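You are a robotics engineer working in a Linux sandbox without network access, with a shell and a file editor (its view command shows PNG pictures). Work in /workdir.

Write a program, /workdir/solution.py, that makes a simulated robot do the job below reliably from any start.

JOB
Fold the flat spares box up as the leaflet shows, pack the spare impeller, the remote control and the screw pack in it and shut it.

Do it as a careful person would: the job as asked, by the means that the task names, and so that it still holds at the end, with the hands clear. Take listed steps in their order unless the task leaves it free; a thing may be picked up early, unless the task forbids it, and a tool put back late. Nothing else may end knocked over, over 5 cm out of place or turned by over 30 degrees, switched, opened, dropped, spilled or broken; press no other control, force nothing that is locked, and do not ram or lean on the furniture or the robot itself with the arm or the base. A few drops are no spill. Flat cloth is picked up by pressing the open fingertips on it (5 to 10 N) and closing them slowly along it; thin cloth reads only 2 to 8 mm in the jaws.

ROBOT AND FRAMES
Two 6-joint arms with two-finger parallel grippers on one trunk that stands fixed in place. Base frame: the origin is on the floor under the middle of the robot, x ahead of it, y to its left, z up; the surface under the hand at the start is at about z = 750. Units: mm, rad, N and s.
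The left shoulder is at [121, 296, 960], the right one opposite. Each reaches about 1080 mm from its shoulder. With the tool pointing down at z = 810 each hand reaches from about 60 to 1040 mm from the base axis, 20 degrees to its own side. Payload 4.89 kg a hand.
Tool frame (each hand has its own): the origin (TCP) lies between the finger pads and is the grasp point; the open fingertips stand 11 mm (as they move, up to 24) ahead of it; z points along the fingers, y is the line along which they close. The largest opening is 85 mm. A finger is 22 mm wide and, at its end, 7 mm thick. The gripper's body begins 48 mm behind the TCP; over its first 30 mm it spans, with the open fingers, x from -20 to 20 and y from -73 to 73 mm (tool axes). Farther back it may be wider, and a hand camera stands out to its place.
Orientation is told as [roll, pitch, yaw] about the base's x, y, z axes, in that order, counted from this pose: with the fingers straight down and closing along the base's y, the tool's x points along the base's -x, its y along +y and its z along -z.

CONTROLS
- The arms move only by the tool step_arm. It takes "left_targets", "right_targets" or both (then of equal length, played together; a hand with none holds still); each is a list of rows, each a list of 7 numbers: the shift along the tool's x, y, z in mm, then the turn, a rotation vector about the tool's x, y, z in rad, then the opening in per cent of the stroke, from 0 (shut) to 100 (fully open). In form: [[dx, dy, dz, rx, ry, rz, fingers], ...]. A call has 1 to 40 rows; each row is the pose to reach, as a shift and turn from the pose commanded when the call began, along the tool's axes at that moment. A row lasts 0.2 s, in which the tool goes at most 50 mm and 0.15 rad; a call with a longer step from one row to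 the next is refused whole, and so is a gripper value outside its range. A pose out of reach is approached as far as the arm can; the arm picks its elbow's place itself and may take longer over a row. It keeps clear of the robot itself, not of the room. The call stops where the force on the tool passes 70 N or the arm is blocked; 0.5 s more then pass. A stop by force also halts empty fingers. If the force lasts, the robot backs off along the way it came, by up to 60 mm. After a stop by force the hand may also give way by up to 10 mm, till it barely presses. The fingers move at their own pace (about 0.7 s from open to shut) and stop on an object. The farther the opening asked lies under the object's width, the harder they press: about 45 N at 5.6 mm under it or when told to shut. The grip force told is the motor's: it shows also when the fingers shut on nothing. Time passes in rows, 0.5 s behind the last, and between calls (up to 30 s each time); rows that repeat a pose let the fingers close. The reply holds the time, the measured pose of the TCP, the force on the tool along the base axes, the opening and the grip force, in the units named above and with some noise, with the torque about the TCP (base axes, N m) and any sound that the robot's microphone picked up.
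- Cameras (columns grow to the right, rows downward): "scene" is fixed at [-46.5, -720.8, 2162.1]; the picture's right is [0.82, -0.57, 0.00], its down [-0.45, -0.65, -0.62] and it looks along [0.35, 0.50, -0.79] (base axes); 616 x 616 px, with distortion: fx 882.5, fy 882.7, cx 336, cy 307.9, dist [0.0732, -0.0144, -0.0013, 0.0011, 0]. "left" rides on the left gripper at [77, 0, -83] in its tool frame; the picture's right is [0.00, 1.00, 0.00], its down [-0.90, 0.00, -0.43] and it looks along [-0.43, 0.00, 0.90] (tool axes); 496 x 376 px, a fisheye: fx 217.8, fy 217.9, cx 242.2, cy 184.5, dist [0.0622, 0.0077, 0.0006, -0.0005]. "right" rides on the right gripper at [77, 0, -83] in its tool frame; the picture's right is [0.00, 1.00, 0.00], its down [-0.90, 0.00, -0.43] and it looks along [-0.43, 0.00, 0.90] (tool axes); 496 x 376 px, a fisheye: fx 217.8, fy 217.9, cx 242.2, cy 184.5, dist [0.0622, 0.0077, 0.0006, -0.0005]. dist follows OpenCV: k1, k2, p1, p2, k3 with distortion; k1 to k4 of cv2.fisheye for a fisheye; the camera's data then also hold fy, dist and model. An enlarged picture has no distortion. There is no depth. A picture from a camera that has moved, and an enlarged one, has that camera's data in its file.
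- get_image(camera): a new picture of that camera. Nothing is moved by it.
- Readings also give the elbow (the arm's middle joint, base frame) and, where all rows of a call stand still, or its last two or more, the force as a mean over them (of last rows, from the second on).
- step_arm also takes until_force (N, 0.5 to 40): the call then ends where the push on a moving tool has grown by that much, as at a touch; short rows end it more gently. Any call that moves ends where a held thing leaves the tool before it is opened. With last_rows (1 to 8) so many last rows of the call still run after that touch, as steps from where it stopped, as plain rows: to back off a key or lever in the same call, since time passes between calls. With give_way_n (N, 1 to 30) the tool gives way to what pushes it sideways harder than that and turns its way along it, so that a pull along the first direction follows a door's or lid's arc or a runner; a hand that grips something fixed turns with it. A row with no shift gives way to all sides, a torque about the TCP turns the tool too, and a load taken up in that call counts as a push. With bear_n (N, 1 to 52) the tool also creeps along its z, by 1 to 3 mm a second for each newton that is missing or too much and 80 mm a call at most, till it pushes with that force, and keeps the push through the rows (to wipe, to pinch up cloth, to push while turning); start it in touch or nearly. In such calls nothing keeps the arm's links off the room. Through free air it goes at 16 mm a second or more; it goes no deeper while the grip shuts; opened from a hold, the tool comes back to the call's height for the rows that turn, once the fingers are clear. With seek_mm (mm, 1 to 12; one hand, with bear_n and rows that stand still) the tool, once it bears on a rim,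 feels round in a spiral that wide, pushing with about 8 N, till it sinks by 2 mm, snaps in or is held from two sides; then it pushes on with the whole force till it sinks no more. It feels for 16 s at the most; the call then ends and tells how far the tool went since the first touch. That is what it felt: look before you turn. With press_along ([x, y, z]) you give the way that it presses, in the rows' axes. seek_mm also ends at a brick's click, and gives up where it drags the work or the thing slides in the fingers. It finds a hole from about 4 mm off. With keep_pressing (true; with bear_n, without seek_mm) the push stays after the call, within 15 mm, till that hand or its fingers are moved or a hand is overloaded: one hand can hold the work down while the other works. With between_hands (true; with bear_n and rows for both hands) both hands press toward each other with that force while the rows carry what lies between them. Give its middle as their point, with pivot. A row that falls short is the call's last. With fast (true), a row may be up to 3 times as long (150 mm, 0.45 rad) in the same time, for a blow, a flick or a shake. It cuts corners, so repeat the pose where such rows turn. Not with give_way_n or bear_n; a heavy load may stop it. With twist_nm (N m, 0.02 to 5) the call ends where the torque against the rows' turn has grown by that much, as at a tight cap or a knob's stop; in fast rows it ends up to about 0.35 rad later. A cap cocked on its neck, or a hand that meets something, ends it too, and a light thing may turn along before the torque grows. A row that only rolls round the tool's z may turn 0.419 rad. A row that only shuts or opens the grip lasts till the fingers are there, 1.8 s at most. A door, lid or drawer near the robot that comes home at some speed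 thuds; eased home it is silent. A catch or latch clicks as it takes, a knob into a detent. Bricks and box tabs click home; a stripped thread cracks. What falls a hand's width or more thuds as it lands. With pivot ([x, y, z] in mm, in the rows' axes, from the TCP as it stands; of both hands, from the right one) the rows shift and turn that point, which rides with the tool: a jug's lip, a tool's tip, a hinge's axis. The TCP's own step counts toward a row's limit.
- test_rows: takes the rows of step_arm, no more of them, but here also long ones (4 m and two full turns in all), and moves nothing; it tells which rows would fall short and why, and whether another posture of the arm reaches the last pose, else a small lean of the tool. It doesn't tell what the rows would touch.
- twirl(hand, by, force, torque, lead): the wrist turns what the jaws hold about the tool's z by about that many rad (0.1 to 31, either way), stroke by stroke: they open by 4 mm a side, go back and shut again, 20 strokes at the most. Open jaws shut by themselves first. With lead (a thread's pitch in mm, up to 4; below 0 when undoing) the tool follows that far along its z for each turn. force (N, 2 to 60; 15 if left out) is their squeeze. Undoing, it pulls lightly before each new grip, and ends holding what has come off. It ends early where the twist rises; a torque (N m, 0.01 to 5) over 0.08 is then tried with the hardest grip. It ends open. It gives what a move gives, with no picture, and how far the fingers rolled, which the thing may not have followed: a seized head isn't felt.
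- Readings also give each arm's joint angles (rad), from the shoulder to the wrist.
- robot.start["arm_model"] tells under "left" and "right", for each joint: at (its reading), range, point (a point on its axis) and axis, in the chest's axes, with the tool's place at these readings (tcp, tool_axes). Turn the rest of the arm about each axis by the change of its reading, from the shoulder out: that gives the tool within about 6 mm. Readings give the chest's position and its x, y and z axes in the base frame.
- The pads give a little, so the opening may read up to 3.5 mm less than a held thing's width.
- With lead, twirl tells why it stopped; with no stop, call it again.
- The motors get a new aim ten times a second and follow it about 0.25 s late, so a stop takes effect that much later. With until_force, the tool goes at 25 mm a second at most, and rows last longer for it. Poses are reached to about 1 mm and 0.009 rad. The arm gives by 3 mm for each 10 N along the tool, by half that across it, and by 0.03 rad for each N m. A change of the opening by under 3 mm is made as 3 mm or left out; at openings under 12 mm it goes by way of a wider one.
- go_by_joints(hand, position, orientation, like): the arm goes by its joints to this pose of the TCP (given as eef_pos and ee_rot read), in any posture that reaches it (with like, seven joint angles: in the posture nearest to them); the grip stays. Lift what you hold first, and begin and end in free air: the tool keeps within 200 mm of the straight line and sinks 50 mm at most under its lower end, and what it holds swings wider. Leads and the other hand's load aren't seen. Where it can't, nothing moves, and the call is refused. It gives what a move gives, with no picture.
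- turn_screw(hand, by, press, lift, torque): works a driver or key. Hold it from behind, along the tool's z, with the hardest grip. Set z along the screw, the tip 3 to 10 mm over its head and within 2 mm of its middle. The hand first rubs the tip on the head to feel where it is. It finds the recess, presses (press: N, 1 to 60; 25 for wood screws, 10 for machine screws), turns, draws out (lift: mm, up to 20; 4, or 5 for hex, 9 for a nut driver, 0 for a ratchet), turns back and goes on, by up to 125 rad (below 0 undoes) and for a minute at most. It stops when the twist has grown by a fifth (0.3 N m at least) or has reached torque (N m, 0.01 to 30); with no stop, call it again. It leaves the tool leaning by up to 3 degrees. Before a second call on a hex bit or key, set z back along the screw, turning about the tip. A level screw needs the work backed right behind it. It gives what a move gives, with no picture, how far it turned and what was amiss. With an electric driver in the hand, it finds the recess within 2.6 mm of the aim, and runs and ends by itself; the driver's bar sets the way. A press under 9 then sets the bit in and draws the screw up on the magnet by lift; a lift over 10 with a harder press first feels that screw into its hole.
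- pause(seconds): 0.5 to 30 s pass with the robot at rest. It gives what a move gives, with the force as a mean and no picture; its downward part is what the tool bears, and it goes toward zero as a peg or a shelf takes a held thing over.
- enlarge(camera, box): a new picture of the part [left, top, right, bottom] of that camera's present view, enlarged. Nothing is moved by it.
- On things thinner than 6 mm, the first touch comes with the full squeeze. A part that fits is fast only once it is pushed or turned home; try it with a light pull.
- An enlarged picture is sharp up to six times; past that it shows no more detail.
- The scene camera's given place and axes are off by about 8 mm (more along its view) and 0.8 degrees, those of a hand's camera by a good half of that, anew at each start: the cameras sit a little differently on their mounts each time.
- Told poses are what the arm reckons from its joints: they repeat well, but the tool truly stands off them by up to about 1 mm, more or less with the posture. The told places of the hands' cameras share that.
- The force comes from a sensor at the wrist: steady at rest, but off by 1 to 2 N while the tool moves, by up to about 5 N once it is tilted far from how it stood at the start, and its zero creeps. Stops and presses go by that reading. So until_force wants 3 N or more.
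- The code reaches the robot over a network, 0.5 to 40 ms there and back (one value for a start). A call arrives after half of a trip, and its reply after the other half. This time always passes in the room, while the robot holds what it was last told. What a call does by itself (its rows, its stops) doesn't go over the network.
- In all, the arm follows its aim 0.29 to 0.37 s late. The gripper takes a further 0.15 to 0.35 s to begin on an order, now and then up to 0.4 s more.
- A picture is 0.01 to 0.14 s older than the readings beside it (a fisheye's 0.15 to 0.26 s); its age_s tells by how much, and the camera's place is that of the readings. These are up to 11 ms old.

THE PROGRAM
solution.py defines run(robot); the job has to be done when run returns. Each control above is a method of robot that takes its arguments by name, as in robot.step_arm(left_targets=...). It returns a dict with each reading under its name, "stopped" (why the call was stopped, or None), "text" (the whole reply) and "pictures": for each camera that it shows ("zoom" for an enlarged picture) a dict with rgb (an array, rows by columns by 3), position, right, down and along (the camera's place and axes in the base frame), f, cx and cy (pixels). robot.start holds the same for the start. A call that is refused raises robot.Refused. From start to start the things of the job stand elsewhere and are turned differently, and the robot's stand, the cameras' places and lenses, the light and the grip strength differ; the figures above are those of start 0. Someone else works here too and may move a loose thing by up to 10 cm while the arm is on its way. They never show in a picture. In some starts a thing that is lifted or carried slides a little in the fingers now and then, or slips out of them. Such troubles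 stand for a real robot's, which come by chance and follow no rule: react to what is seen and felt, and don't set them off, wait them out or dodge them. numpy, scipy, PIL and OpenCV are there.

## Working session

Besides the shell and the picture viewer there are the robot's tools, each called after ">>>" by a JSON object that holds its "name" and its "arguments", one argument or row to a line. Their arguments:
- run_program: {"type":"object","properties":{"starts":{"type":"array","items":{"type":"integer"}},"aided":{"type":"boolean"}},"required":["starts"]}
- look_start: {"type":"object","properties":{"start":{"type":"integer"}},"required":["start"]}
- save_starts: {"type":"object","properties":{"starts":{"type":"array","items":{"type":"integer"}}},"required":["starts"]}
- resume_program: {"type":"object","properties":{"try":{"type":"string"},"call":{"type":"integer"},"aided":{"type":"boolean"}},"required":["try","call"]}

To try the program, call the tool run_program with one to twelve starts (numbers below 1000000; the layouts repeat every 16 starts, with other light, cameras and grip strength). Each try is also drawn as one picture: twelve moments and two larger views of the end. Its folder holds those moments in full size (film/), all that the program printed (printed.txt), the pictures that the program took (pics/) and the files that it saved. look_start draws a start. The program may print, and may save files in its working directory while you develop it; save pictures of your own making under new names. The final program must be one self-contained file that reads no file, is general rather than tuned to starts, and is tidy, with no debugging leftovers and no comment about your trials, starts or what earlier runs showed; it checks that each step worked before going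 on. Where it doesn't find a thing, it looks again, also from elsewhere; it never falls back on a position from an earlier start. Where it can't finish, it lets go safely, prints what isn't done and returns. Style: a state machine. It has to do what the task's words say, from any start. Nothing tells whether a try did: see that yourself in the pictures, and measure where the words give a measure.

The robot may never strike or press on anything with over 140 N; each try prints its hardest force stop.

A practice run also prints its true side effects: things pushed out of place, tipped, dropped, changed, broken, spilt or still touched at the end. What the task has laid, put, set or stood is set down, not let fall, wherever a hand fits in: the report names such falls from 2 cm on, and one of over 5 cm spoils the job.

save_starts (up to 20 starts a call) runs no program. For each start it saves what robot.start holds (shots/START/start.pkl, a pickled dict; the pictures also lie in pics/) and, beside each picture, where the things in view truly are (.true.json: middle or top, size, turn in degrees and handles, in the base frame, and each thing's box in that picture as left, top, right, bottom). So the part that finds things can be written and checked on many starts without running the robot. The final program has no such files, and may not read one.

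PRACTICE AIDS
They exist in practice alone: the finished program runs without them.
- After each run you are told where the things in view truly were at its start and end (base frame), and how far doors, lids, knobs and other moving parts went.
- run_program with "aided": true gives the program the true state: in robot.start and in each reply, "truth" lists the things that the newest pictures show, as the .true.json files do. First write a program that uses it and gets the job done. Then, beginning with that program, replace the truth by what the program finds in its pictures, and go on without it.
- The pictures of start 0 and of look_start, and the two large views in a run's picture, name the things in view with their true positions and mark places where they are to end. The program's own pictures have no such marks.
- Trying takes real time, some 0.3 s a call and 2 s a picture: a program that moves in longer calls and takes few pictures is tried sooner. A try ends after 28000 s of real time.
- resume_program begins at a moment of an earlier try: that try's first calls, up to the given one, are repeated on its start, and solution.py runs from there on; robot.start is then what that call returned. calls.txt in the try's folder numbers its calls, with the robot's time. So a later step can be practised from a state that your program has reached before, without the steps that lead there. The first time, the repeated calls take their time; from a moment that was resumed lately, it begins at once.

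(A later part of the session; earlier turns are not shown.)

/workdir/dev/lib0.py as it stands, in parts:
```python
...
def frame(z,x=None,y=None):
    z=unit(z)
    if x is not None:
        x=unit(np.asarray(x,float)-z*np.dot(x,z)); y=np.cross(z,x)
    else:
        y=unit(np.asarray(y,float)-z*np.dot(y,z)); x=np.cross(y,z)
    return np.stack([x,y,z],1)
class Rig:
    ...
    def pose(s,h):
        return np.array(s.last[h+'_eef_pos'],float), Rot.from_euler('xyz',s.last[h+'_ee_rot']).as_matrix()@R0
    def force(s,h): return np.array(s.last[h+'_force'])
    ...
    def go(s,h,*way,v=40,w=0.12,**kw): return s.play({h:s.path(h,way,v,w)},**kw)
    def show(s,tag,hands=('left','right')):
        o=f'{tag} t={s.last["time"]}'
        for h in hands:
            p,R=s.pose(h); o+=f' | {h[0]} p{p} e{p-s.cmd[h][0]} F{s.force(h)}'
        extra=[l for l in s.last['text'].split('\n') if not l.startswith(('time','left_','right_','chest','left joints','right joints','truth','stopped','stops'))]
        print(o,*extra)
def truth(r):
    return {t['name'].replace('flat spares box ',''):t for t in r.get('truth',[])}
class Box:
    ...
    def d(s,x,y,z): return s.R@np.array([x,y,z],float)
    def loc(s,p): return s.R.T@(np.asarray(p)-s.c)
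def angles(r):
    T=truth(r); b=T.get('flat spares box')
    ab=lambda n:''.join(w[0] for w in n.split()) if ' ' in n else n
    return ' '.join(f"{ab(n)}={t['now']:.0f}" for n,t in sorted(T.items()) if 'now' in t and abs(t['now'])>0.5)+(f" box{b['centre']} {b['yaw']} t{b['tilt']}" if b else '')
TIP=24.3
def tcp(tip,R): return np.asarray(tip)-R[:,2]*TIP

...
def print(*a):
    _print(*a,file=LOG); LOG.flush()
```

```bash
cd /workdir; sed -i 's/^TIP=24.3/TIP=23.6/' dev/lib0.py; cat > dev/e4.py <<'E'
def run(robot):
    g=Rig(robot); T=truth(robot.start); b=T['flat spares box']; B=Box(b['centre'],b['yaw'])
    RL=frame(B.d(-0.5,0,-1),x=B.d(1,0,0))
    g.go('left',(tcp(B.p(70,0,150),RL),RL,0),(tcp(B.p(60,0,10),RL),))
    g.go('left',(tcp(B.p(60,0,0),RL),),v=2,until_force=5)
    g.go('left',(None,),(None,),bear_n=20,keep_pressing=True,press_along=list(map(float,RL.T@[0,0,-1]))); g.show('press',['left'])
    RR=frame(B.d(0,0,-1),x=B.d(-1,0,0)); off=np.array([-11,0,TIP])
    def at(x,z): return B.p(x,0,z)-RR@off
    def st(tag):
        p,R=g.pose('right'); print(f'  {tag:5s}',B.loc(p+R@off)[[0,2]],'F',B.R.T@g.force('right'),angles(g.last))
    g.go('right',(at(-165,60),RR,0),(at(-162,6),),(None,),(None,))
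    g.go('right',(at(-162,-5),),v=1,until_force=3); st('table')
    g.last=robot.get_image(camera='right')|{k:v for k,v in g.last.items() if k not in('truth',)}
    def pt(a):
        r=np.radians(a)
        if a<=90: return at(-101.5-53.2*np.cos(r)-1.5*np.sin(r)+np.interp(a,[0,40,60],[3.2,3.2,0]),min(53.2*np.sin(r)-0.5,np.interp(a,[50,90],[40.5,46])))
        return at(-101.5-45*np.cos(r)-1.5*np.sin(r),1.5+45*np.sin(r)-1.5*np.cos(r))
    g.go('right',(at(-162,-0.5),),(pt(0),),v=2)
    g.go('right',*[(pt(a),) for a in range(0,61,3)]); st('60')
    g.go('right',(at(-165,40),),v=8); st('  rel')
    for A in (75,90,105,120,135,150,165):
        g.go('right',(at(-160,35),),*[(pt(a),) for a in np.arange(60,A+1,7.5)]); st(str(A))
        g.go('right',*[(pt(a),) for a in np.arange(A,59,-7.5)],(at(-160,35),)); st('  rel')
        if A in (90,135):
            g.last=robot.pause(seconds=10); st('  10s')
        if A==120:
            g.go('right',*[(pt(a),) for a in np.arange(60,A+1,7.5)]); g.last=robot.pause(seconds=10); st('hold')
            g.go('right',*[(pt(a),) for a in np.arange(A,59,-7.5)],(at(-160,35),)); st('  rel')
    g.last=robot.pause(seconds=30); st('  30s')
    robot.get_image(camera='right');robot.get_image(camera='left')
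E
cat dev/lib0.py dev/e4.py > solution.py
```

```text
(no output)
```

>>> {"name": "run_program", "arguments": {
  "starts": [8],
  "aided": true
}}

```text
start 8: the program ran to its end; ended at 128 s after 31 calls; force stops 0; side effects: kit box is still touched; picture: runs/007_start8/film.png
truly, at the start (base frame, mm): flat spares box middle [627.0, 75.0, 751.0], turned 96.0 degrees; spare impeller middle [747.0, 454.0, 760.0], turned -11.0 degrees; flat spares box inside top [626.0, 75.0, 753.0], turned 96.0 degrees; remote control middle [887.0, 292.0, 758.0], turned 176.0 degrees; screw pack middle [772.0, 323.0, 760.0], turned 51.0 degrees; flat spares box left back ear middle [534.0, -64.0, 751.0], turned to 0.0 degrees (shut 90.0, open 0.0); flat spares box left side middle [641.0, -53.0, 751.0], turned to 0.0 degrees (shut 90.0, open 0.0); flat spares box back wall middle [520.0, 64.0, 751.0], turned to -0.0 degrees (shut 90.0, open 0.0); flat spares box left lid wing middle [426.0, -64.0, 751.0], turned to 0.0 degrees (shut 90.0, open 0.0); flat spares box lid middle [417.0, 53.0, 751.0], turned to 0.0 degrees (shut 90.0, open 0.0); flat spares box left front ear middle [748.0, -41.0, 751.0], turned to -0.0 degrees (shut 90.0, open 0.0); flat spares box front wall middle [735.0, 86.0, 751.0], turned to -0.0 degrees (shut 90.0, open 0.0); flat spares box right lid wing middle [402.0, 169.0, 751.0], turned to 0.0 degrees (shut 90.0, open 0.0); flat spares box right back ear middle [507.0, 191.0, 751.0], turned to 0.0 degrees (shut 90.0, open 0.0); flat spares box wall top middle [765.0, 89.0, 751.0], turned to -0.0 degrees (shut 90.0, open 0.0); flat spares box lid flap middle [319.0, 43.0, 751.0], turned to -0.0 degrees (shut 90.0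, open 0.0)
truly, at the end (base frame, mm): flat spares box middle [628.0, 75.0, 751.0], turned 96.0 degrees; spare impeller middle [747.0, 454.0, 760.0], turned -11.0 degrees; flat spares box inside top [627.0, 75.0, 753.0], turned 96.0 degrees; remote control middle [887.0, 292.0, 758.0], turned 176.0 degrees; screw pack middle [772.0, 323.0, 760.0], turned 51.0 degrees; flat spares box right side middle [615.0, 203.0, 751.0], turned to 0.0 degrees (shut 90.0, open 0.0); flat spares box left side middle [642.0, -52.0, 755.0], turned to 6.9 degrees (shut 90.0, open 0.0); flat spares box right back ear middle [508.0, 191.0, 751.0], turned to 0.0 degrees (shut 90.0, open 0.0); flat spares box right front ear middle [722.0, 214.0, 752.0], turned to -0.0 degrees (shut 90.0, open 0.0); flat spares box left front ear middle [749.0, -41.0, 755.0], turned to -0.0 degrees (shut 90.0, open 0.0); flat spares box left back ear middle [535.0, -63.0, 755.0], turned to -0.0 degrees (shut 90.0, open 0.0); flat spares box back wall middle [521.0, 64.0, 751.0], turned to 0.0 degrees (shut 90.0, open 0.0); flat spares box front wall middle [736.0, 86.0, 752.0], turned to 0.0 degrees (shut 90.0, open 0.0); flat spares box wall top middle [766.0, 90.0, 752.0], turned to -0.0 degrees (shut 90.0, open 0.0); flat spares box inner wall middle [795.0, 93.0, 752.0], turned to -0.0 degrees (shut 90.0, open 0.0); flat spares box right lid wing middle [403.0, 170.0, 751.0], turned to 0.0 degrees (shut 90.0, open 0.0)
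truly, parts that move: flat spares box left back ear turns from 90 (shut) to 0 (open) degrees: 0 at the start, 0 to 0 on the way, -0 at the end; flat spares box left side turns from 90 (shut) to 0 (open) degrees: 0 at the start, 0 to 6.9 on the way, 6.9 at the end; flat spares box back wall turns from 90 (shut) to 0 (open) degrees: -0 at the start, -0 to -0 on the way, 0 at the end; flat spares box left lid wing turns from 90 (shut) to 0 (open) degrees: 0 at the start, 0 to 0 on the way, -0 at the end; flat spares box lid turns from 90 (shut) to 0 (open) degrees: 0 at the start, 0 to 0 on the way, -0 at the end; flat spares box left front ear turns from 90 (shut) to 0 (open) degrees: -0 at the start, -0 to -0 on the way, -0 at the end; flat spares box front wall turns from 90 (shut) to 0 (open) degrees: -0 at the start, -0 to -0 on the way, 0 at the end; flat spares box right lid wing turns from 90 (shut) to 0 (open) degrees: 0 at the start, 0 to 0 on the way, 0 at the end
```

```bash
cd /workdir; d=$(ls -d runs/* | tail -1); cat $d/log.txt
```

```text
press t=6.3 | l p[619.7 145.3 779.1] e[0. 0. 0.] F[-5.4 -0.2 19.6]
  table [-162.3   -0.1] F [-0.2  0.3  0.9]  box[627.0, 75.0, 751.0] 96.0 t0
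  60    [-129.3   41.8] F [0.3 0.5 0.2] ls=7 box[628.0, 75.0, 751.0] 96.0 t0
    rel [-164.5   40. ] F [0.3 0.3 0.1] ls=7 box[628.0, 75.0, 751.0] 96.0 t0
  75    [-116.1   43.8] F [-0.3 -0.5  0.7] ls=7 box[628.0, 75.0, 751.0] 96.0 t0
    rel [-159.8   34.8] F [0.3 0.5 0.4] ls=7 box[628.0, 75.0, 751.0] 96.0 t0
  90    [-102.9   45.8] F [-0.4  0.6  0.4] ls=7 box[628.0, 75.0, 751.0] 96.0 t0
    rel [-160.4   34.9] F [0.  0.4 0.1] ls=7 box[628.0, 75.0, 751.0] 96.0 t0
    10s [-159.4   34.9] F [ 0.3  0.2 -0.1] ls=7 box[628.0, 75.0, 751.0] 96.0 t0
  105   [-91.2  45. ] F [0.2 0.7 0.2] ls=7 box[628.0, 75.0, 751.0] 96.0 t0
    rel [-159.6   34.8] F [0.7 0.2 1. ] ls=7 box[628.0, 75.0, 751.0] 96.0 t0
  120   [-79.6  40.3] F [0.4 0.1 1.1] ls=7 box[628.0, 75.0, 751.0] 96.0 t0
    rel [-160.    35.5] F [ 0.5 -0.1  0.8] ls=7 box[628.0, 75.0, 751.0] 96.0 t0
  hold  [-80.3  40.8] F [ 0.4  0.1 -0.1] ls=7 box[628.0, 75.0, 751.0] 96.0 t0
    rel [-159.6   34.6] F [ 0.6 -0.4  0.8] ls=7 box[628.0, 75.0, 751.0] 96.0 t0
  135   [-70.8  33.7] F [1.3 0.1 0.6] ls=7 box[628.0, 75.0, 751.0] 96.0 t0
    rel [-159.6   35.3] F [ 0.7 -0.2  0.7] ls=7 box[628.0, 75.0, 751.0] 96.0 t0
    10s [-159.5   35. ] F [ 1.  -0.3  0.8] ls=7 box[628.0, 75.0, 751.0] 96.0 t0
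  150   [-62.9  25.1] F [ 0.1 -0.2  0.9] ls=7 box[628.0, 75.0, 751.0] 96.0 t0
    rel [-160.3   34.9] F [0.6 0.  0. ] ls=7 box[628.0, 75.0, 751.0] 96.0 t0
  165   [-58.5  14.5] F [ 0.2 -0.2  1. ] ls=7 box[628.0, 75.0, 751.0] 96.0 t0
    rel [-159.3   34.3] F [-0.1 -0.7  0.6] ls=7 box[628.0, 75.0, 751.0] 96.0 t0
    30s [-159.4   34.3] F [ 0.1 -0.9  0.6] ls=7 box[628.0, 75.0, 751.0] 96.0 t0
```

```bash
cd /workdir; python3 - <<'E'
s=open('dev/e4.py').read()
s=s.replace("""    g.go('right',*[(pt(a),) for a in range(0,61,3)]); st('60')
""","""    g.go('right',*[(pt(a),) for a in range(0,19,3)]); st('18')
    g.go('right',*[(pt(a),) for a in range(18,-1,-3)],(at(-160,0),)); st('  rel')
    g.go('right',(pt(0),),v=2); st('in')
    for a0 in (0,15,30,45):
        g.go('right',*[(pt(a),) for a in range(a0,a0+16,3)]); st(str(a0+15))
""")
s=s.replace("    for A in (75,","    if truth(g.last)['left side']['now']<20: return\n    for A in (75,")
open('dev/e4.py','w').write(s)
E
cat dev/lib0.py dev/e4.py > solution.py
```

```text
(no output)
```

>>> {"name": "run_program", "arguments": {
  "starts": [8],
  "aided": true
}}

```text
start 8: the program ran to its end; ended at 137 s after 37 calls; force stops 0; side effects: kit box is still touched; picture: runs/008_start8/film.png
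truly, at the start (base frame, mm): flat spares box middle [627.0, 75.0, 751.0], turned 96.0 degrees; spare impeller middle [747.0, 454.0, 760.0], turned -11.0 degrees; flat spares box inside top [626.0, 75.0, 753.0], turned 96.0 degrees; remote control middle [887.0, 292.0, 758.0], turned 176.0 degrees; screw pack middle [772.0, 323.0, 760.0], turned 51.0 degrees; flat spares box left back ear middle [534.0, -64.0, 751.0], turned to 0.0 degrees (shut 90.0, open 0.0); flat spares box left side middle [641.0, -53.0, 751.0], turned to 0.0 degrees (shut 90.0, open 0.0); flat spares box back wall middle [520.0, 64.0, 751.0], turned to -0.0 degrees (shut 90.0, open 0.0); flat spares box left lid wing middle [426.0, -64.0, 751.0], turned to 0.0 degrees (shut 90.0, open 0.0); flat spares box lid middle [417.0, 53.0, 751.0], turned to 0.0 degrees (shut 90.0, open 0.0); flat spares box left front ear middle [748.0, -41.0, 751.0], turned to -0.0 degrees (shut 90.0, open 0.0); flat spares box front wall middle [735.0, 86.0, 751.0], turned to -0.0 degrees (shut 90.0, open 0.0); flat spares box right lid wing middle [402.0, 169.0, 751.0], turned to 0.0 degrees (shut 90.0, open 0.0); flat spares box right back ear middle [507.0, 191.0, 751.0], turned to 0.0 degrees (shut 90.0, open 0.0); flat spares box wall top middle [765.0, 89.0, 751.0], turned to -0.0 degrees (shut 90.0, open 0.0); flat spares box lid flap middle [319.0, 43.0, 751.0], turned to -0.0 degrees (shut 90.0, open 0.0)
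truly, at the end (base frame, mm): flat spares box middle [628.0, 75.0, 751.0], turned 96.0 degrees; spare impeller middle [747.0, 454.0, 760.0], turned -11.0 degrees; flat spares box inside top [627.0, 75.0, 753.0], turned 96.0 degrees; remote control middle [887.0, 292.0, 758.0], turned 176.0 degrees; screw pack middle [772.0, 323.0, 760.0], turned 51.0 degrees; flat spares box right side middle [615.0, 203.0, 751.0], turned to 0.0 degrees (shut 90.0, open 0.0); flat spares box left side middle [641.0, -50.0, 763.0], turned to 25.3 degrees (shut 90.0, open 0.0); flat spares box right front ear middle [722.0, 214.0, 752.0], turned to -0.0 degrees (shut 90.0, open 0.0); flat spares box left front ear middle [748.0, -38.0, 763.0], turned to -0.0 degrees (shut 90.0, open 0.0); flat spares box right back ear middle [508.0, 192.0, 751.0], turned to 0.0 degrees (shut 90.0, open 0.0); flat spares box left back ear middle [534.0, -60.0, 763.0], turned to -0.0 degrees (shut 90.0, open 0.0); flat spares box front wall middle [736.0, 87.0, 752.0], turned to 0.0 degrees (shut 90.0, open 0.0); flat spares box back wall middle [521.0, 64.0, 751.0], turned to 0.0 degrees (shut 90.0, open 0.0); flat spares box wall top middle [766.0, 90.0, 752.0], turned to -0.0 degrees (shut 90.0, open 0.0); flat spares box inner wall middle [795.0, 93.0, 752.0], turned to -0.0 degrees (shut 90.0, open 0.0); flat spares box right lid wing middle [403.0, 170.0, 751.0], turned to 0.0 degrees (shut 90.0, open 0.0)
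truly, parts that move: flat spares box left back ear turns from 90 (shut) to 0 (open) degrees: 0 at the start, 0 to 0 on the way, -0 at the end; flat spares box left side turns from 90 (shut) to 0 (open) degrees: 0 at the start, 0 to 57.3 on the way, 25.3 at the end; flat spares box back wall turns from 90 (shut) to 0 (open) degrees: -0 at the start, -0 to -0 on the way, 0 at the end; flat spares box left lid wing turns from 90 (shut) to 0 (open) degrees: 0 at the start, 0 to 0 on the way, -0 at the end; flat spares box lid turns from 90 (shut) to 0 (open) degrees: 0 at the start, 0 to 0 on the way, -0 at the end; flat spares box left front ear turns from 90 (shut) to 0 (open) degrees: -0 at the start, -0 to -0 on the way, -0 at the end; flat spares box front wall turns from 90 (shut) to 0 (open) degrees: -0 at the start, -0 to -0 on the way, 0 at the end; flat spares box right lid wing turns from 90 (shut) to 0 (open) degrees: 0 at the start, 0 to 0 on the way, 0 at the end
```

```bash
cd /workdir; d=$(ls -d runs/* | tail -1); cat $d/log.txt
```

```text
press t=6.4 | l p[620.  145.3 779.1] e[0. 0. 0.] F[-4.9  0.2 19.7]
  table [-162.5   -0.1] F [-0.1  0.7  0.8]  box[627.0, 75.0, 751.0] 96.0 t0
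  18    [-152.9   14.5] F [-10.8  -0.1  -1.1] ls=16 box[627.0, 75.0, 751.0] 96.0 t0
    rel [-159.8   -0.2] F [ 0.7 -0.1  0.2]  box[627.0, 75.0, 751.0] 96.0 t0
  in    [-154.8   -0.2] F [-8.8 -1.3  3.2]  box[627.0, 75.0, 751.0] 96.0 t0
  15    [-153.5   11.4] F [-8.9 -0.3 -1.4] ls=13 box[627.0, 75.0, 751.0] 96.0 t0
  30    [-148.3   25.3] F [-9.2  0.5  0.8] ls=29 box[628.0, 76.0, 751.0] 96.0 t0
  45    [-140.1   37. ] F [-7.9  1.   2.2] ls=44 box[628.0, 76.0, 751.0] 96.0 t0
  60    [-131.3   42.8] F [-6.5  0.9  3.4] ls=57 box[628.0, 76.0, 751.0] 96.0 t0
    rel [-164.6   39.9] F [ 0.4  0.6 -0.5] ls=25 box[628.0, 76.0, 751.0] 96.0 t0
  75    [-116.3   43.6] F [0.6 0.1 0.5] ls=25 box[628.0, 76.0, 751.0] 96.0 t0
    rel [-158.4   34.4] F [-0.   0.9  0.6] ls=25 box[628.0, 76.0, 751.0] 96.0 t0
  90    [-102.    45.8] F [0.2 0.2 0. ] ls=25 box[628.0, 76.0, 751.0] 96.0 t0
    rel [-159.8   34.5] F [0.6 0.2 0.6] ls=25 box[628.0, 76.0, 751.0] 96.0 t0
    10s [-159.5   34.2] F [0.2 0.3 0.9] ls=25 box[628.0, 76.0, 751.0] 96.0 t0
  105   [-91.   44.4] F [-0.4  0.9  0.5] ls=25 box[628.0, 76.0, 751.0] 96.0 t0
    rel [-159.6   35.1] F [0.8 0.2 0.3] ls=25 box[628.0, 76.0, 751.0] 96.0 t0
  120   [-79.9  40.8] F [-0.6  0.1  0.3] ls=25 box[628.0, 76.0, 751.0] 96.0 t0
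    rel [-159.7   34.8] F [ 0.1 -0.6  1.1] ls=25 box[628.0, 76.0, 751.0] 96.0 t0
  hold  [-79.9  40.5] F [0.3 0.4 1.1] ls=25 box[628.0, 75.0, 751.0] 96.0 t0
    rel [-159.8   34.4] F [ 0.8 -0.4  0.1] ls=25 box[628.0, 75.0, 751.0] 96.0 t0
  135   [-70.6  33.5] F [ 0.5 -0.1  0.3] ls=25 box[628.0, 75.0, 751.0] 96.0 t0
    rel [-159.8   34.6] F [1.  0.1 0.4] ls=25 box[628.0, 75.0, 751.0] 96.0 t0
    10s [-159.4   34.5] F [0.9 0.  0.1] ls=25 box[628.0, 75.0, 751.0] 96.0 t0
  150   [-62.6  24.4] F [ 0.3 -0.   1. ] ls=25 box[628.0, 75.0, 751.0] 96.0 t0
    rel [-159.9   35.2] F [0.9 0.1 0.8] ls=25 box[628.0, 75.0, 751.0] 96.0 t0
  165   [-57.7  14.3] F [ 0.6 -0.1  0.7] ls=25 box[628.0, 75.0, 751.0] 96.0 t0
    rel [-159.7   35.1] F [0.3 0.3 1. ] ls=25 box[628.0, 75.0, 751.0] 96.0 t0
    30s [-159.7   34.6] F [-0.2  0.2  0.9] ls=25 box[628.0, 75.0, 751.0] 96.0 t0
```

```bash
cd /workdir; sed -n 12,17p runs/008_start8/calls.txt; cat > dev/e5.py <<'E'
def run(robot):
    g=Rig(robot); T=truth(robot.start); b=T['flat spares box']; B=Box([627.5,75.3],b['yaw'])
    RR=frame(B.d(0,0,-1),x=B.d(-1,0,0)); off=np.array([-11,0,TIP])
    def at(x,z): return B.p(x,0,z)-RR@off
    def st(tag):
        p,R=g.pose('right'); print(f'  {tag:5s}',B.loc(p+R@off)[[0,2]],'F',B.R.T@g.force('right'),angles(g.last))
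    def pt(a):
        r=np.radians(a)
        if a<=90: return at(-101.5-53.2*np.cos(r)-1.5*np.sin(r),min(53.2*np.sin(r)-8,np.interp(a,[50,90],[35,44])))
        return at(-101.5-43*np.cos(r)-1.5*np.sin(r),1.5+43*np.sin(r)-1.5*np.cos(r))
    g.go('right',(at(-165,10),))
    for A in (75,90,105,120,135,150,165):
        g.go('right',*[(pt(a),) for a in np.arange(22.5,A+1,7.5)]); st(str(A))
        g.go('right',*[(pt(a),) for a in np.arange(A,29,-15)],(at(-160,10),)); st('  rel')
        if A in (90,135):
            g.last=robot.pause(seconds=10); st('  10s')
        if A==120:
            g.go('right',*[(pt(a),) for a in np.arange(30,A+1,7.5)]); g.last=robot.pause(seconds=10); st('hold')
            g.go('right',*[(pt(a),) for a in np.arange(A,29,-15)],(at(-160,10),)); st('  rel')
    g.last=robot.pause(seconds=30); st('  30s')
    robot.get_image(camera='right');robot.get_image(camera='left')
E
cat dev/lib0.py dev/e5.py > solution.py
```

```text
12 24.7 s step_arm
13 26.6 s step_arm
14 28.4 s step_arm
15 30.2 s step_arm
16 31.7 s step_arm
17 34.0 s step_arm
```

>>> {"name": "resume_program", "arguments": {
  "try": "008_start8",
  "call": 16,
  "aided": true
}}

```text
start 8: the program ran to its end; ended at 140 s after 23 calls; force stops 0; side effects: kit box is still touched; picture: runs/009_start8/film.png
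truly, at the start (base frame, mm): flat spares box middle [627.0, 75.0, 751.0], turned 96.0 degrees; spare impeller middle [747.0, 454.0, 760.0], turned -11.0 degrees; flat spares box inside top [626.0, 75.0, 753.0], turned 96.0 degrees; remote control middle [887.0, 292.0, 758.0], turned 176.0 degrees; screw pack middle [772.0, 323.0, 760.0], turned 51.0 degrees; flat spares box left back ear middle [534.0, -64.0, 751.0], turned to 0.0 degrees (shut 90.0, open 0.0); flat spares box left side middle [641.0, -53.0, 751.0], turned to 0.0 degrees (shut 90.0, open 0.0); flat spares box back wall middle [520.0, 64.0, 751.0], turned to -0.0 degrees (shut 90.0, open 0.0); flat spares box left lid wing middle [426.0, -64.0, 751.0], turned to 0.0 degrees (shut 90.0, open 0.0); flat spares box lid middle [417.0, 53.0, 751.0], turned to 0.0 degrees (shut 90.0, open 0.0); flat spares box left front ear middle [748.0, -41.0, 751.0], turned to -0.0 degrees (shut 90.0, open 0.0); flat spares box front wall middle [735.0, 86.0, 751.0], turned to -0.0 degrees (shut 90.0, open 0.0); flat spares box right lid wing middle [402.0, 169.0, 751.0], turned to 0.0 degrees (shut 90.0, open 0.0); flat spares box right back ear middle [507.0, 191.0, 751.0], turned to 0.0 degrees (shut 90.0, open 0.0); flat spares box wall top middle [765.0, 89.0, 751.0], turned to -0.0 degrees (shut 90.0, open 0.0); flat spares box lid flap middle [319.0, 43.0, 751.0], turned to -0.0 degrees (shut 90.0, open 0.0)
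truly, at the end (base frame, mm): flat spares box middle [628.0, 76.0, 751.0], turned 96.0 degrees; spare impeller middle [747.0, 454.0, 760.0], turned -11.0 degrees; remote control middle [887.0, 292.0, 758.0], turned 176.0 degrees; screw pack middle [772.0, 323.0, 760.0], turned 51.0 degrees; flat spares box right side middle [615.0, 203.0, 751.0], turned to 0.0 degrees (shut 90.0, open 0.0); flat spares box left side middle [639.0, -28.0, 778.0], turned to 83.2 degrees (shut 90.0, open 0.0); flat spares box left back ear middle [537.0, -53.0, 776.0], turned to -27.6 degrees (shut 90.0, open 0.0); flat spares box left front ear middle [744.0, -31.0, 776.0], turned to -27.7 degrees (shut 90.0, open 0.0); flat spares box right front ear middle [722.0, 214.0, 752.0], turned to -0.0 degrees (shut 90.0, open 0.0); flat spares box right back ear middle [508.0, 192.0, 752.0], turned to 0.0 degrees (shut 90.0, open 0.0); flat spares box front wall middle [736.0, 87.0, 752.0], turned to 0.0 degrees (shut 90.0, open 0.0); flat spares box back wall middle [521.0, 65.0, 751.0], turned to 0.0 degrees (shut 90.0, open 0.0); flat spares box wall top middle [766.0, 90.0, 752.0], turned to -0.0 degrees (shut 90.0, open 0.0); flat spares box inner wall middle [795.0, 93.0, 752.0], turned to -0.0 degrees (shut 90.0, open 0.0); flat spares box right lid wing middle [403.0, 171.0, 751.0], turned to 0.0 degrees (shut 90.0, open 0.0); flat spares box left lid wing middle [427.0, -63.0, 752.0], turned to -0.0 degrees (shut 90.0, open 0.0)
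truly, parts that move: flat spares box left back ear turns from 90 (shut) to 0 (open) degrees: 0 at the start, -36.9 to 0 on the way, -27.6 at the end; flat spares box left side turns from 90 (shut) to 0 (open) degrees: 0 at the start, 0 to 150.3 on the way, 83.2 at the end; flat spares box back wall turns from 90 (shut) to 0 (open) degrees: -0 at the start, -0 to -0 on the way, 0 at the end; flat spares box left lid wing turns from 90 (shut) to 0 (open) degrees: 0 at the start, 0 to 0 on the way, -0 at the end; flat spares box lid turns from 90 (shut) to 0 (open) degrees: 0 at the start, 0 to 0 on the way, -0 at the end; flat spares box left front ear turns from 90 (shut) to 0 (open) degrees: -0 at the start, -36.9 to -0 on the way, -27.7 at the end; flat spares box front wall turns from 90 (shut) to 0 (open) degrees: -0 at the start, -0 to -0 on the way, 0 at the end; flat spares box right lid wing turns from 90 (shut) to 0 (open) degrees: 0 at the start, 0 to 0 on the way, 0 at the end
```

```bash
cd /workdir; d=$(ls -d runs/* | tail -1); cat $d/log.txt
```

```text
  75    [-118.2   41. ] F [-3.9  1.1  2.1] ls=74 box[628.0, 76.0, 751.0] 96.0 t0
    rel [-160.3    9.6] F [-0.  -0.3  0.2] ls=35 box[628.0, 76.0, 751.0] 96.0 t0
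  90    [-104.5   43.8] F [-2.7 -0.6  0.4] ls=89 box[628.0, 76.0, 751.0] 96.0 t0
    rel [-160.5    9.9] F [0.7 0.3 0.4] ls=43 box[628.0, 76.0, 751.0] 96.0 t0
    10s [-160.3   10. ] F [0.9 0.1 0.2] ls=43 box[628.0, 76.0, 751.0] 96.0 t0
  105   [-93.6  43. ] F [-3.5  0.4  0.5] ls=103 box[628.0, 76.0, 751.0] 96.0 t0
    rel [-160.     9.8] F [0.8 0.  0.1] ls=51 box[628.0, 76.0, 751.0] 96.0 t0
  120   [-82.8  39.5] F [-4.2 -0.5  0.1] ls=118 box[628.0, 76.0, 751.0] 96.0 t0
    rel [-160.5    9.7] F [0.7 0.1 0.8] ls=59 box[628.0, 76.0, 751.0] 96.0 t0
  hold  [-81.9  39.2] F [-2.6 -0.8  0.6] ls=120 box[628.0, 76.0, 751.0] 96.0 t0
    rel [-160.7    9.9] F [ 0.8 -0.5  1. ] ls=70 box[628.0, 76.0, 751.0] 96.0 t0
  135   [-73.   33.1] F [-3.6  1.   2.7] ls=134 box[628.0, 76.0, 751.0] 96.0 t0
    rel [-160.5   10.1] F [0.3 0.1 0.3] ls=74 box[628.0, 76.0, 751.0] 96.0 t0
    10s [-160.2   10.1] F [0.5 0.  0.1] ls=74 box[628.0, 76.0, 751.0] 96.0 t0
  150   [-68.1  28.4] F [-9.2  0.9  9. ] lbe=-15 lfe=-15 ls=143 box[628.0, 76.0, 751.0] 96.0 t0
    rel [-160.    10.3] F [0.9 0.1 0.7] lbe=-4 lfe=-4 ls=78 box[628.0, 76.0, 751.0] 96.0 t0
  165   [-64.6  23.5] F [-12.6   5.3  20.8] lbe=-37 lfe=-37 ls=150 box[628.0, 76.0, 751.0] 96.0 t0
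    rel [-160.2    9.3] F [0.9 0.5 1. ] lbe=-28 lfe=-28 ls=83 box[628.0, 76.0, 751.0] 96.0 t0
    30s [-160.1    9.7] F [0.8 0.5 1.2] lbe=-28 lfe=-28 ls=83 box[628.0, 76.0, 751.0] 96.0 t0
```

```bash
cd /workdir; python3 - <<'E'
s=open('dev/e5.py').read()
i=s.index("    for A in (75")
s=s[:i]+"""    A=130
    for hold in (0,0,0,2,5,10,20,30,30):
        g.go('right',*[(pt(a),) for a in np.linspace(22.5,A,12)])
        if hold: g.last=robot.pause(seconds=hold)
        st(f'h{hold}')
        g.go('right',*[(pt(a),) for a in np.arange(A,29,-15)],(at(-160,10),)); st('  rel')
    g.last=robot.pause(seconds=30); st('  30s')
"""
open('dev/e5.py','w').write(s)
E
cat dev/lib0.py dev/e5.py > solution.py
```

```text
(no output)
```

>>> {"name": "resume_program", "arguments": {
  "try": "008_start8",
  "call": 16,
  "aided": true
}}

```text
start 8: the program ran to its end; ended at 211 s after 26 calls; force stops 0; side effects: kit box is still touched; picture: runs/010_start8/film.png
truly, at the start (base frame, mm): flat spares box middle [627.0, 75.0, 751.0], turned 96.0 degrees; spare impeller middle [747.0, 454.0, 760.0], turned -11.0 degrees; flat spares box inside top [626.0, 75.0, 753.0], turned 96.0 degrees; remote control middle [887.0, 292.0, 758.0], turned 176.0 degrees; screw pack middle [772.0, 323.0, 760.0], turned 51.0 degrees; flat spares box left back ear middle [534.0, -64.0, 751.0], turned to 0.0 degrees (shut 90.0, open 0.0); flat spares box left side middle [641.0, -53.0, 751.0], turned to 0.0 degrees (shut 90.0, open 0.0); flat spares box back wall middle [520.0, 64.0, 751.0], turned to -0.0 degrees (shut 90.0, open 0.0); flat spares box left lid wing middle [426.0, -64.0, 751.0], turned to 0.0 degrees (shut 90.0, open 0.0); flat spares box lid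 middle [417.0, 53.0, 751.0], turned to 0.0 degrees (shut 90.0, open 0.0); flat spares box left front ear middle [748.0, -41.0, 751.0], turned to -0.0 degrees (shut 90.0, open 0.0); flat spares box front wall middle [735.0, 86.0, 751.0], turned to -0.0 degrees (shut 90.0, open 0.0); flat spares box right lid wing middle [402.0, 169.0, 751.0], turned to 0.0 degrees (shut 90.0, open 0.0); flat spares box right back ear middle [507.0, 191.0, 751.0], turned to 0.0 degrees (shut 90.0, open 0.0); flat spares box wall top middle [765.0, 89.0, 751.0], turned to -0.0 degrees (shut 90.0, open 0.0); flat spares box lid flap middle [319.0, 43.0, 751.0], turned to -0.0 degrees (shut 90.0, open 0.0)
truly, at the end (base frame, mm): flat spares box middle [628.0, 76.0, 751.0], turned 96.0 degrees; spare impeller middle [747.0, 454.0, 760.0], turned -11.0 degrees; remote control middle [887.0, 292.0, 758.0], turned 176.0 degrees; screw pack middle [772.0, 323.0, 760.0], turned 51.0 degrees; flat spares box right side middle [615.0, 203.0, 751.0], turned to 0.0 degrees (shut 90.0, open 0.0); flat spares box left side middle [639.0, -31.0, 777.0], turned to 76.4 degrees (shut 90.0, open 0.0); flat spares box right front ear middle [722.0, 214.0, 752.0], turned to -0.0 degrees (shut 90.0, open 0.0); flat spares box left back ear middle [533.0, -42.0, 777.0], turned to 0.0 degrees (shut 90.0, open 0.0); flat spares box right back ear middle [508.0, 192.0, 751.0], turned to 0.0 degrees (shut 90.0, open 0.0); flat spares box left front ear middle [746.0, -20.0, 777.0], turned to 0.0 degrees (shut 90.0, open 0.0); flat spares box front wall middle [736.0, 87.0, 752.0], turned to 0.0 degrees (shut 90.0, open 0.0); flat spares box back wall middle [521.0, 65.0, 751.0], turned to 0.0 degrees (shut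 90.0, open 0.0); flat spares box wall top middle [766.0, 90.0, 752.0], turned to -0.0 degrees (shut 90.0, open 0.0); flat spares box inner wall middle [795.0, 93.0, 752.0], turned to -0.0 degrees (shut 90.0, open 0.0); flat spares box right lid wing middle [403.0, 171.0, 751.0], turned to 0.0 degrees (shut 90.0, open 0.0); flat spares box left lid wing middle [427.0, -63.0, 752.0], turned to -0.0 degrees (shut 90.0, open 0.0)
truly, parts that move: flat spares box left back ear turns from 90 (shut) to 0 (open) degrees: 0 at the start, 0 to 0 on the way, 0 at the end; flat spares box left side turns from 90 (shut) to 0 (open) degrees: 0 at the start, 0 to 129.3 on the way, 76.4 at the end; flat spares box back wall turns from 90 (shut) to 0 (open) degrees: -0 at the start, -0 to -0 on the way, 0 at the end; flat spares box left lid wing turns from 90 (shut) to 0 (open) degrees: 0 at the start, 0 to 0 on the way, -0 at the end; flat spares box lid turns from 90 (shut) to 0 (open) degrees: 0 at the start, 0 to 0 on the way, 0 at the end; flat spares box left front ear turns from 90 (shut) to 0 (open) degrees: -0 at the start, -0 to -0 on the way, 0 at the end; flat spares box front wall turns from 90 (shut) to 0 (open) degrees: -0 at the start, -0 to -0 on the way, 0 at the end; flat spares box right lid wing turns from 90 (shut) to 0 (open) degrees: 0 at the start, 0 to 0 on the way, 0 at the end
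```

```bash
cd /workdir; d=$(ls -d runs/* | tail -1); cat $d/log.txt
```

```text
  h0    [-76.3  35.5] F [-3.5  0.1  1.7] ls=128 box[628.0, 76.0, 751.0] 96.0 t0
    rel [-160.3    9.6] F [ 0.3 -0.1  0.4] ls=64 box[628.0, 76.0, 751.0] 96.0 t0
  h0    [-76.1  36.1] F [-3.   0.7  0.7] ls=128 box[628.0, 76.0, 751.0] 96.0 t0
    rel [-160.4   10. ] F [0.4 0.8 0.5] ls=68 box[628.0, 76.0, 751.0] 96.0 t0
  h0    [-75.9  35.8] F [-3.7  0.4  1.4] ls=129 box[628.0, 76.0, 751.0] 96.0 t0
    rel [-160.4    9.8] F [0.9 0.  0. ] ls=70 box[628.0, 76.0, 751.0] 96.0 t0
  h2    [-75.7  35.7] F [-3.1  0.4  1.8] ls=129 box[628.0, 76.0, 751.0] 96.0 t0
    rel [-160.6    9.7] F [-0.3  0.4  1. ] ls=74 box[628.0, 76.0, 751.0] 96.0 t0
  h5    [-75.8  35.5] F [-2.3 -0.4  2.2] ls=129 box[628.0, 76.0, 751.0] 96.0 t0
    rel [-160.6   10.3] F [1.4 0.1 0.3] ls=76 box[628.0, 76.0, 751.0] 96.0 t0
  h10   [-76.1  35.7] F [-2.2 -0.5  1.4] ls=129 box[628.0, 76.0, 751.0] 96.0 t0
    rel [-160.3   10.5] F [ 0.6 -0.6  0.3] ls=76 box[628.0, 76.0, 751.0] 96.0 t0
  h20   [-75.6  35.7] F [-2.5 -0.5  2.6] ls=129 box[628.0, 76.0, 751.0] 96.0 t0
    rel [-160.1    9.7] F [ 0.6 -0.1  0.6] ls=76 box[628.0, 76.0, 751.0] 96.0 t0
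  h30   [-75.9  35.8] F [-2.4 -0.5  2.2] ls=129 box[628.0, 76.0, 751.0] 96.0 t0
    rel [-160.1    9.8] F [0.6 0.3 1.1] ls=76 box[628.0, 76.0, 751.0] 96.0 t0
  h30   [-75.6  35.8] F [-2.2 -0.6  1. ] ls=129 box[628.0, 76.0, 751.0] 96.0 t0
    rel [-159.9    9.8] F [0.5 0.7 0.7] ls=76 box[628.0, 76.0, 751.0] 96.0 t0
    30s [-159.9   10.1] F [0.4 0.2 0.7] ls=76 box[628.0, 76.0, 751.0] 96.0 t0
```

```bash
cd /workdir
cat > dev/lib.py <<'E'
import json, time, math
import numpy as np, cv2
from scipy.spatial.transform import Rotation as Rot
np.set_printoptions(precision=1,suppress=True,linewidth=160)
LOG=open('log.txt','w')
_print=print
def print(*a):
    _print(*a,file=LOG); LOG.flush()
R0=np.diag([-1.,1.,-1.])
TIP=23.6
rad=np.radians
def sind(a): return np.sin(rad(a))
def cosd(a): return np.cos(rad(a))
def rz(a): return Rot.from_euler('z',a,degrees=True).as_matrix()
def attitude(o):
    """o=(camera azimuth, lean toward +x, lean toward +y) in degrees"""
    return Rot.from_rotvec(rad([-o[2],o[1],0])).as_matrix()@rz(o[0]-180)@R0
def reach(gap):
    """fingertip ahead of TCP at that opening"""
    return TIP-57*(math.sqrt(1-(5.5/57)**2)-math.sqrt(1-((gap/2-5.5)/57)**2))*0.96
class Hand:
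    def __init__(s,rig,name):
        s.rig=rig; s.name=name; s.gap=min(85,rig.last[name+'_opening']); s.o=np.array([180.,0,0])
        if s.gap<2: s.gap=0
        s.sync()
    def measured(s):
        L=s.rig.last
        return np.array(L[s.name+'_eef_pos'],float), Rot.from_euler('xyz',L[s.name+'_ee_rot']).as_matrix()@R0
    def sync(s):
        s.p,s.R=s.measured()
        up=-s.R[:,2]; t=math.degrees(math.acos(min(1,up[2])))/max(1e-9,math.hypot(*up[:2]))
        lean=up[:2]*t
        x=Rot.from_rotvec(rad([-lean[1],lean[0],0])).as_matrix().T@s.R[:,0]
        az=math.degrees(math.atan2(x[1],x[0])); lo=-50 if s.name=='left' else 35
        s.o=np.array([(az-lo)%360+lo,*lean])
    @property
    def force(s): return np.array(s.rig.last[s.name+'_force'])
    @property
    def tip(s):
        p,R=s.measured(); return p+R[:,2]*reach(s.gap)
    @property
    def aim(s): return s.p+s.R[:,2]*reach(s.gap)
    def path(s,*way,v=40,w=7):
        cur=(s.aim,s.o,s.gap); out=[]
        for wp in way:
            if not isinstance(wp,tuple): wp=(wp,)
            wp=(*wp,None,None)[:3]
            nxt=tuple(c if a is None else np.array(a,float) for a,c in zip(wp,cur))
            n=max(1,math.ceil(max(np.linalg.norm(nxt[0]-cur[0])/v,np.linalg.norm(nxt[1]-cur[1])/w)-1e-6))
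            for i in range(1,n+1):
                t,o,gap=(a+(b-a)*i/n for a,b in zip(cur,nxt))
                R=attitude(o); out.append((t-R[:,2]*reach(float(gap)),R,float(gap),o))
            cur=nxt
        return out
    def go(s,*way,v=40,w=7,**kw): return s.rig.play({s:s.path(*way,v=v,w=w)},**kw)
    def touch(s,to,force=3,v=2):
        return not s.go(to,v=v,until_force=force)
    def press(s,force):
        s.go(None,None,bear_n=force,keep_pressing=True,press_along=[float(a) for a in s.R.T@[0,0,-1]])
class Rig:
    def __init__(s,robot):
        s.r=robot; s.last=robot.start; s.L=Hand(s,'left'); s.R=Hand(s,'right'); s.T={}
    def play(s,paths,**kw):
        n=max(len(p) for p in paths.values())
        paths={h:p+[p[-1]]*(n-len(p)) for h,p in paths.items()}
        k=-(-n//40); m=-(-n//k)
        for i in range(0,n,m):
            args={h.name+'_targets':[[*map(float,h.R.T@(q-h.p)),*map(float,Rot.from_matrix(h.R.T@R).as_rotvec()),min(100,g/0.85)] for q,R,g,o in p[i:i+m]] for h,p in paths.items()}
            s.last=s.r.step_arm(**args,**kw)
            extra=[l[:200] for l in s.last['text'].split('\n') if not l.startswith(('time','left_','right_','chest','left joints','right joints','truth','stops')) and 'as was asked' not in l]
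            if extra: print('   !',*extra)
            for h,p in paths.items(): h.p,h.R,h.gap,h.o=p[i:i+m][-1]
            if s.last['stopped'] or 'bear_n' in kw:
                for h in paths: h.sync()
            if s.last['stopped']: return False
        return True
    def wait(s,t): s.last=s.r.pause(seconds=t)
    def look(s,*cams):
        for c in cams:
            r=s.r.get_image(camera=c)
            if 'truth' in r: s.last['truth']=r['truth']
    def zoom(s,P,half=170):
        sc=s.scene; c=np.array(P)-sc['position']; d=c@sc['along']
        u=sc['cx']+sc['f']*(c@sc['right'])/d; v=sc['cy']+sc['f']*(c@sc['down'])/d; h=half*sc['f']/d
        r=s.r.enlarge(camera='scene',box=[int(max(0,u-h)),int(max(0,v-h)),int(min(616,u+h)),int(min(616,v+h))])
        if 'truth' in r: s.last['truth']=r['truth']
def truth(r):
    return {t['name'].replace('flat spares box ',''):t for t in r.get('truth',[])}
class Box:
    def __init__(s,c,yaw): s.c=np.array([c[0],c[1],750.]); s.yaw=yaw; s.R=rz(yaw)
    def p(s,x,y,z): return s.c+s.R@np.array([x,y,z],float)
    def d(s,x,y,z): return s.R@np.array([x,y,z],float)
    def loc(s,p): return s.R.T@(np.asarray(p)-s.c)
    def o(s,az,lx=0,ly=0):
        return np.array([az+(s.yaw%360)-180,*s.d(lx,ly,0)[:2]])
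def true_box(r):
    T=truth(r); A=[];Bp=[]
    for n,q in (('left side',(-101.5,0)),('right side',(101.5,0)),('front wall',(0,-81.5)),('back wall',(0,81.5))):
        if n in T: A.append(q); Bp.append(T[n]['pivot'][:2])
    if 'lid' in T and abs(T['lid']['pivot'][2]-751.5)<1.6 and abs(T['lid']['centre'][2]-751.5)<2: A.append((0,211.3)); Bp.append(T['lid']['centre'][:2])
    b=T['flat spares box']; yaw=b['yaw']
    A.append((0,0)); Bp.append(b['centre'][:2]); A=np.array(A,float); Bp=np.array(Bp)
    if len(A)>=4:
        a=A-A.mean(0); c=Bp-Bp.mean(0); y2=np.degrees(np.arctan2((a[:,0]*c[:,1]-a[:,1]*c[:,0]).sum(),(a*c).sum()))
        yaw+=np.clip((y2-yaw+180)%360-180,-.5,.5)
    return Box(Bp.mean(0)-rz(yaw)[:2,:2]@A.mean(0),yaw%360)
def angles(r):
    T=truth(r); b=T.get('flat spares box')
    ab=lambda n:''.join(w[0] for w in n.split()) if ' ' in n else n
    return ' '.join(f"{ab(n)}={t['now']:.0f}" for n,t in sorted(T.items()) if 'now' in t and abs(t['now'])>0.5)+(f" box({b['centre'][0]:.0f},{b['centre'][1]:.0f},{b['centre'][2]-751:.0f};{b['yaw']%360:.0f},t{b['tilt']})" if b else '')
def st(g,tag,h=None):
    print(f'{tag:8s} t={g.last["time"]:.0f}',*([g.B.loc(h.tip),'F',g.B.R.T@h.force] if h else []),angles(g.last))
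E
cat > dev/ops.py <<'E'
def drag(g,goal):
    L,R=g.L,g.R
    for _ in range(5):
        g.look('scene'); g.B=B=true_box(g.last); st(g,'drag')
        m0=B.p(0,68,0); m1=goal.p(0,68,0); turn=goal.yaw-B.yaw
        if abs(turn)<2 and np.linalg.norm(m1-m0)<8: break
        turn=np.clip(turn,-70,70)
        def at(h,f,z):
            s=1 if h is L else -1; a=turn*(f-.5)
            return (m0+(m1-m0)*f+rz(a)@[0,s*100,z],np.array([180+a,*(rz(a)@[0,s*5,0])[:2]]),0)
        g.play({h:h.path(at(h,0,100),at(h,0,9)) for h in (L,R)})
        for h in (L,R): h.touch(at(h,0,-5)[0])
        n=int(max(abs(turn)/3,np.linalg.norm(m1-m0)/12,4))
        z={h:B.loc(h.tip)[2] for h in (L,R)}
        g.play({h:h.path(at(h,0,z[h]),at(h,0,z[h]),*[at(h,f,z[h]) for f in np.linspace(0,1,n+1)]) for h in (L,R)},bear_n=6)
        print(L.force,R.force)
        g.play({h:h.path(h.aim+[0,0,100]) for h in (L,R)})
        L.sync(); R.sync()
def hold(g,h,x,y,o,force=18):
    B=g.B
    h.go((B.p(x,y,110),o,0),B.p(x,y,11))
    h.touch(B.p(x,y,-5)); h.press(force)
def release(g,h,up=110):
    h.go(h.aim+[0,0,up]); h.sync()
def fold_wall(g,h,hinge,out,length,o,over,half=11,secs=7):
    """hinge: box point, out: unit box direction from hinge to the free edge"""
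    B=g.B; hinge=np.array([*hinge,0.]); out=np.array([*out,0.])
    def at(u,z): return B.p(*(hinge+out*(u+half)+[0,0,z]))
    h.go((at(length+8,100),o,0),at(length+8,7))
    h.touch(at(length+8,-6)); z0=B.loc(h.tip)[2]; st(g,'table',h)
    def pt(a):
        if a<=90: return at(length*cosd(a)+1.5*sind(a)-np.interp(a,[0,40,60],[3.2,3.2,0]),z0+min(length*sind(a)-.5,np.interp(a,[50,90],[.74*length,length-10])))
        r=length-10
        return at(r*cosd(a)+1.5*sind(a),z0+1.5+r*sind(a)-1.5*cosd(a))
    h.go(at(length+8,z0-.5),pt(0),pt(0),v=2); st(g,'squeeze',h)
    h.go(*[pt(a) for a in np.arange(0,31,2.5)]); st(g,'30',h)
    h.go(*[pt(a) for a in np.linspace(33,over,22)]); g.wait(secs); st(g,'over',h)
    h.go(*[pt(a) for a in np.linspace(over,90,5)],pt(60)+B.d(*out)*10,at(length,100)); st(g,'rest',h)
def fold_ear(g,h,sx,sy,side,over,o,secs=6):
    B=g.B; z=18
    def pt(a,r=38,clear=0):
        along=np.array([-sx*sind(a),sy*cosd(a),0]); normal=np.array([sx*cosd(a),sy*sind(a),0])
        n=attitude(o).T@B.d(*normal)
        half=max(11*abs(n[0])+7*abs(n[1]),7*abs(n[0])+12.5*abs(n[1]))
        return B.p(*(np.array([sx*(101.5+30*cosd(side)),sy*78.3,z])+along*r+normal*(half+1.5+clear)))
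    h.go((pt(0,clear=14)+[0,0,80],o,0),pt(0,clear=14))
    h.go(*[pt(a) for a in np.linspace(0,90,13)]); st(g,'ear90',h)
    h.go(*[pt(a) for a in np.linspace(90,over,10)]); g.wait(secs); st(g,'over',h)
    h.go(*[pt(a) for a in np.linspace(over,60,9)],pt(60)+[0,0,80]); st(g,'rest',h)
E
cat > dev/m1.py <<'E'
def run(robot):
    g=Rig(robot); g.scene=robot.start['pictures']['scene']; L,R=g.L,g.R
    drag(g,Box([620,-120],180)); B=g.B
    for sx in (-1,1):
        R.go(B.p(sx*170,30,130))
        hold(g,L,-sx*60,-15,B.o(180,0,-25))
        g.look('left')
        fold_wall(g,R,(sx*101.5,0),(sx,0),53.2,B.o(180),137)
        release(g,L)
    g.zoom(B.p(0,0,0))
    L.go(B.p(-120,-130,130))
    hold(g,R,0,65,B.o(180,0,25))
    g.look('right'); g.B=B=true_box(g.last)
    for sx in (-1,1):
        fold_ear(g,L,sx,-1,80,140,B.o(180))
    g.zoom(B.p(0,0,0)); g.look('right','left')
E
cat dev/lib.py dev/ops.py dev/m1.py > solution.py
```

```text
(no output)
```

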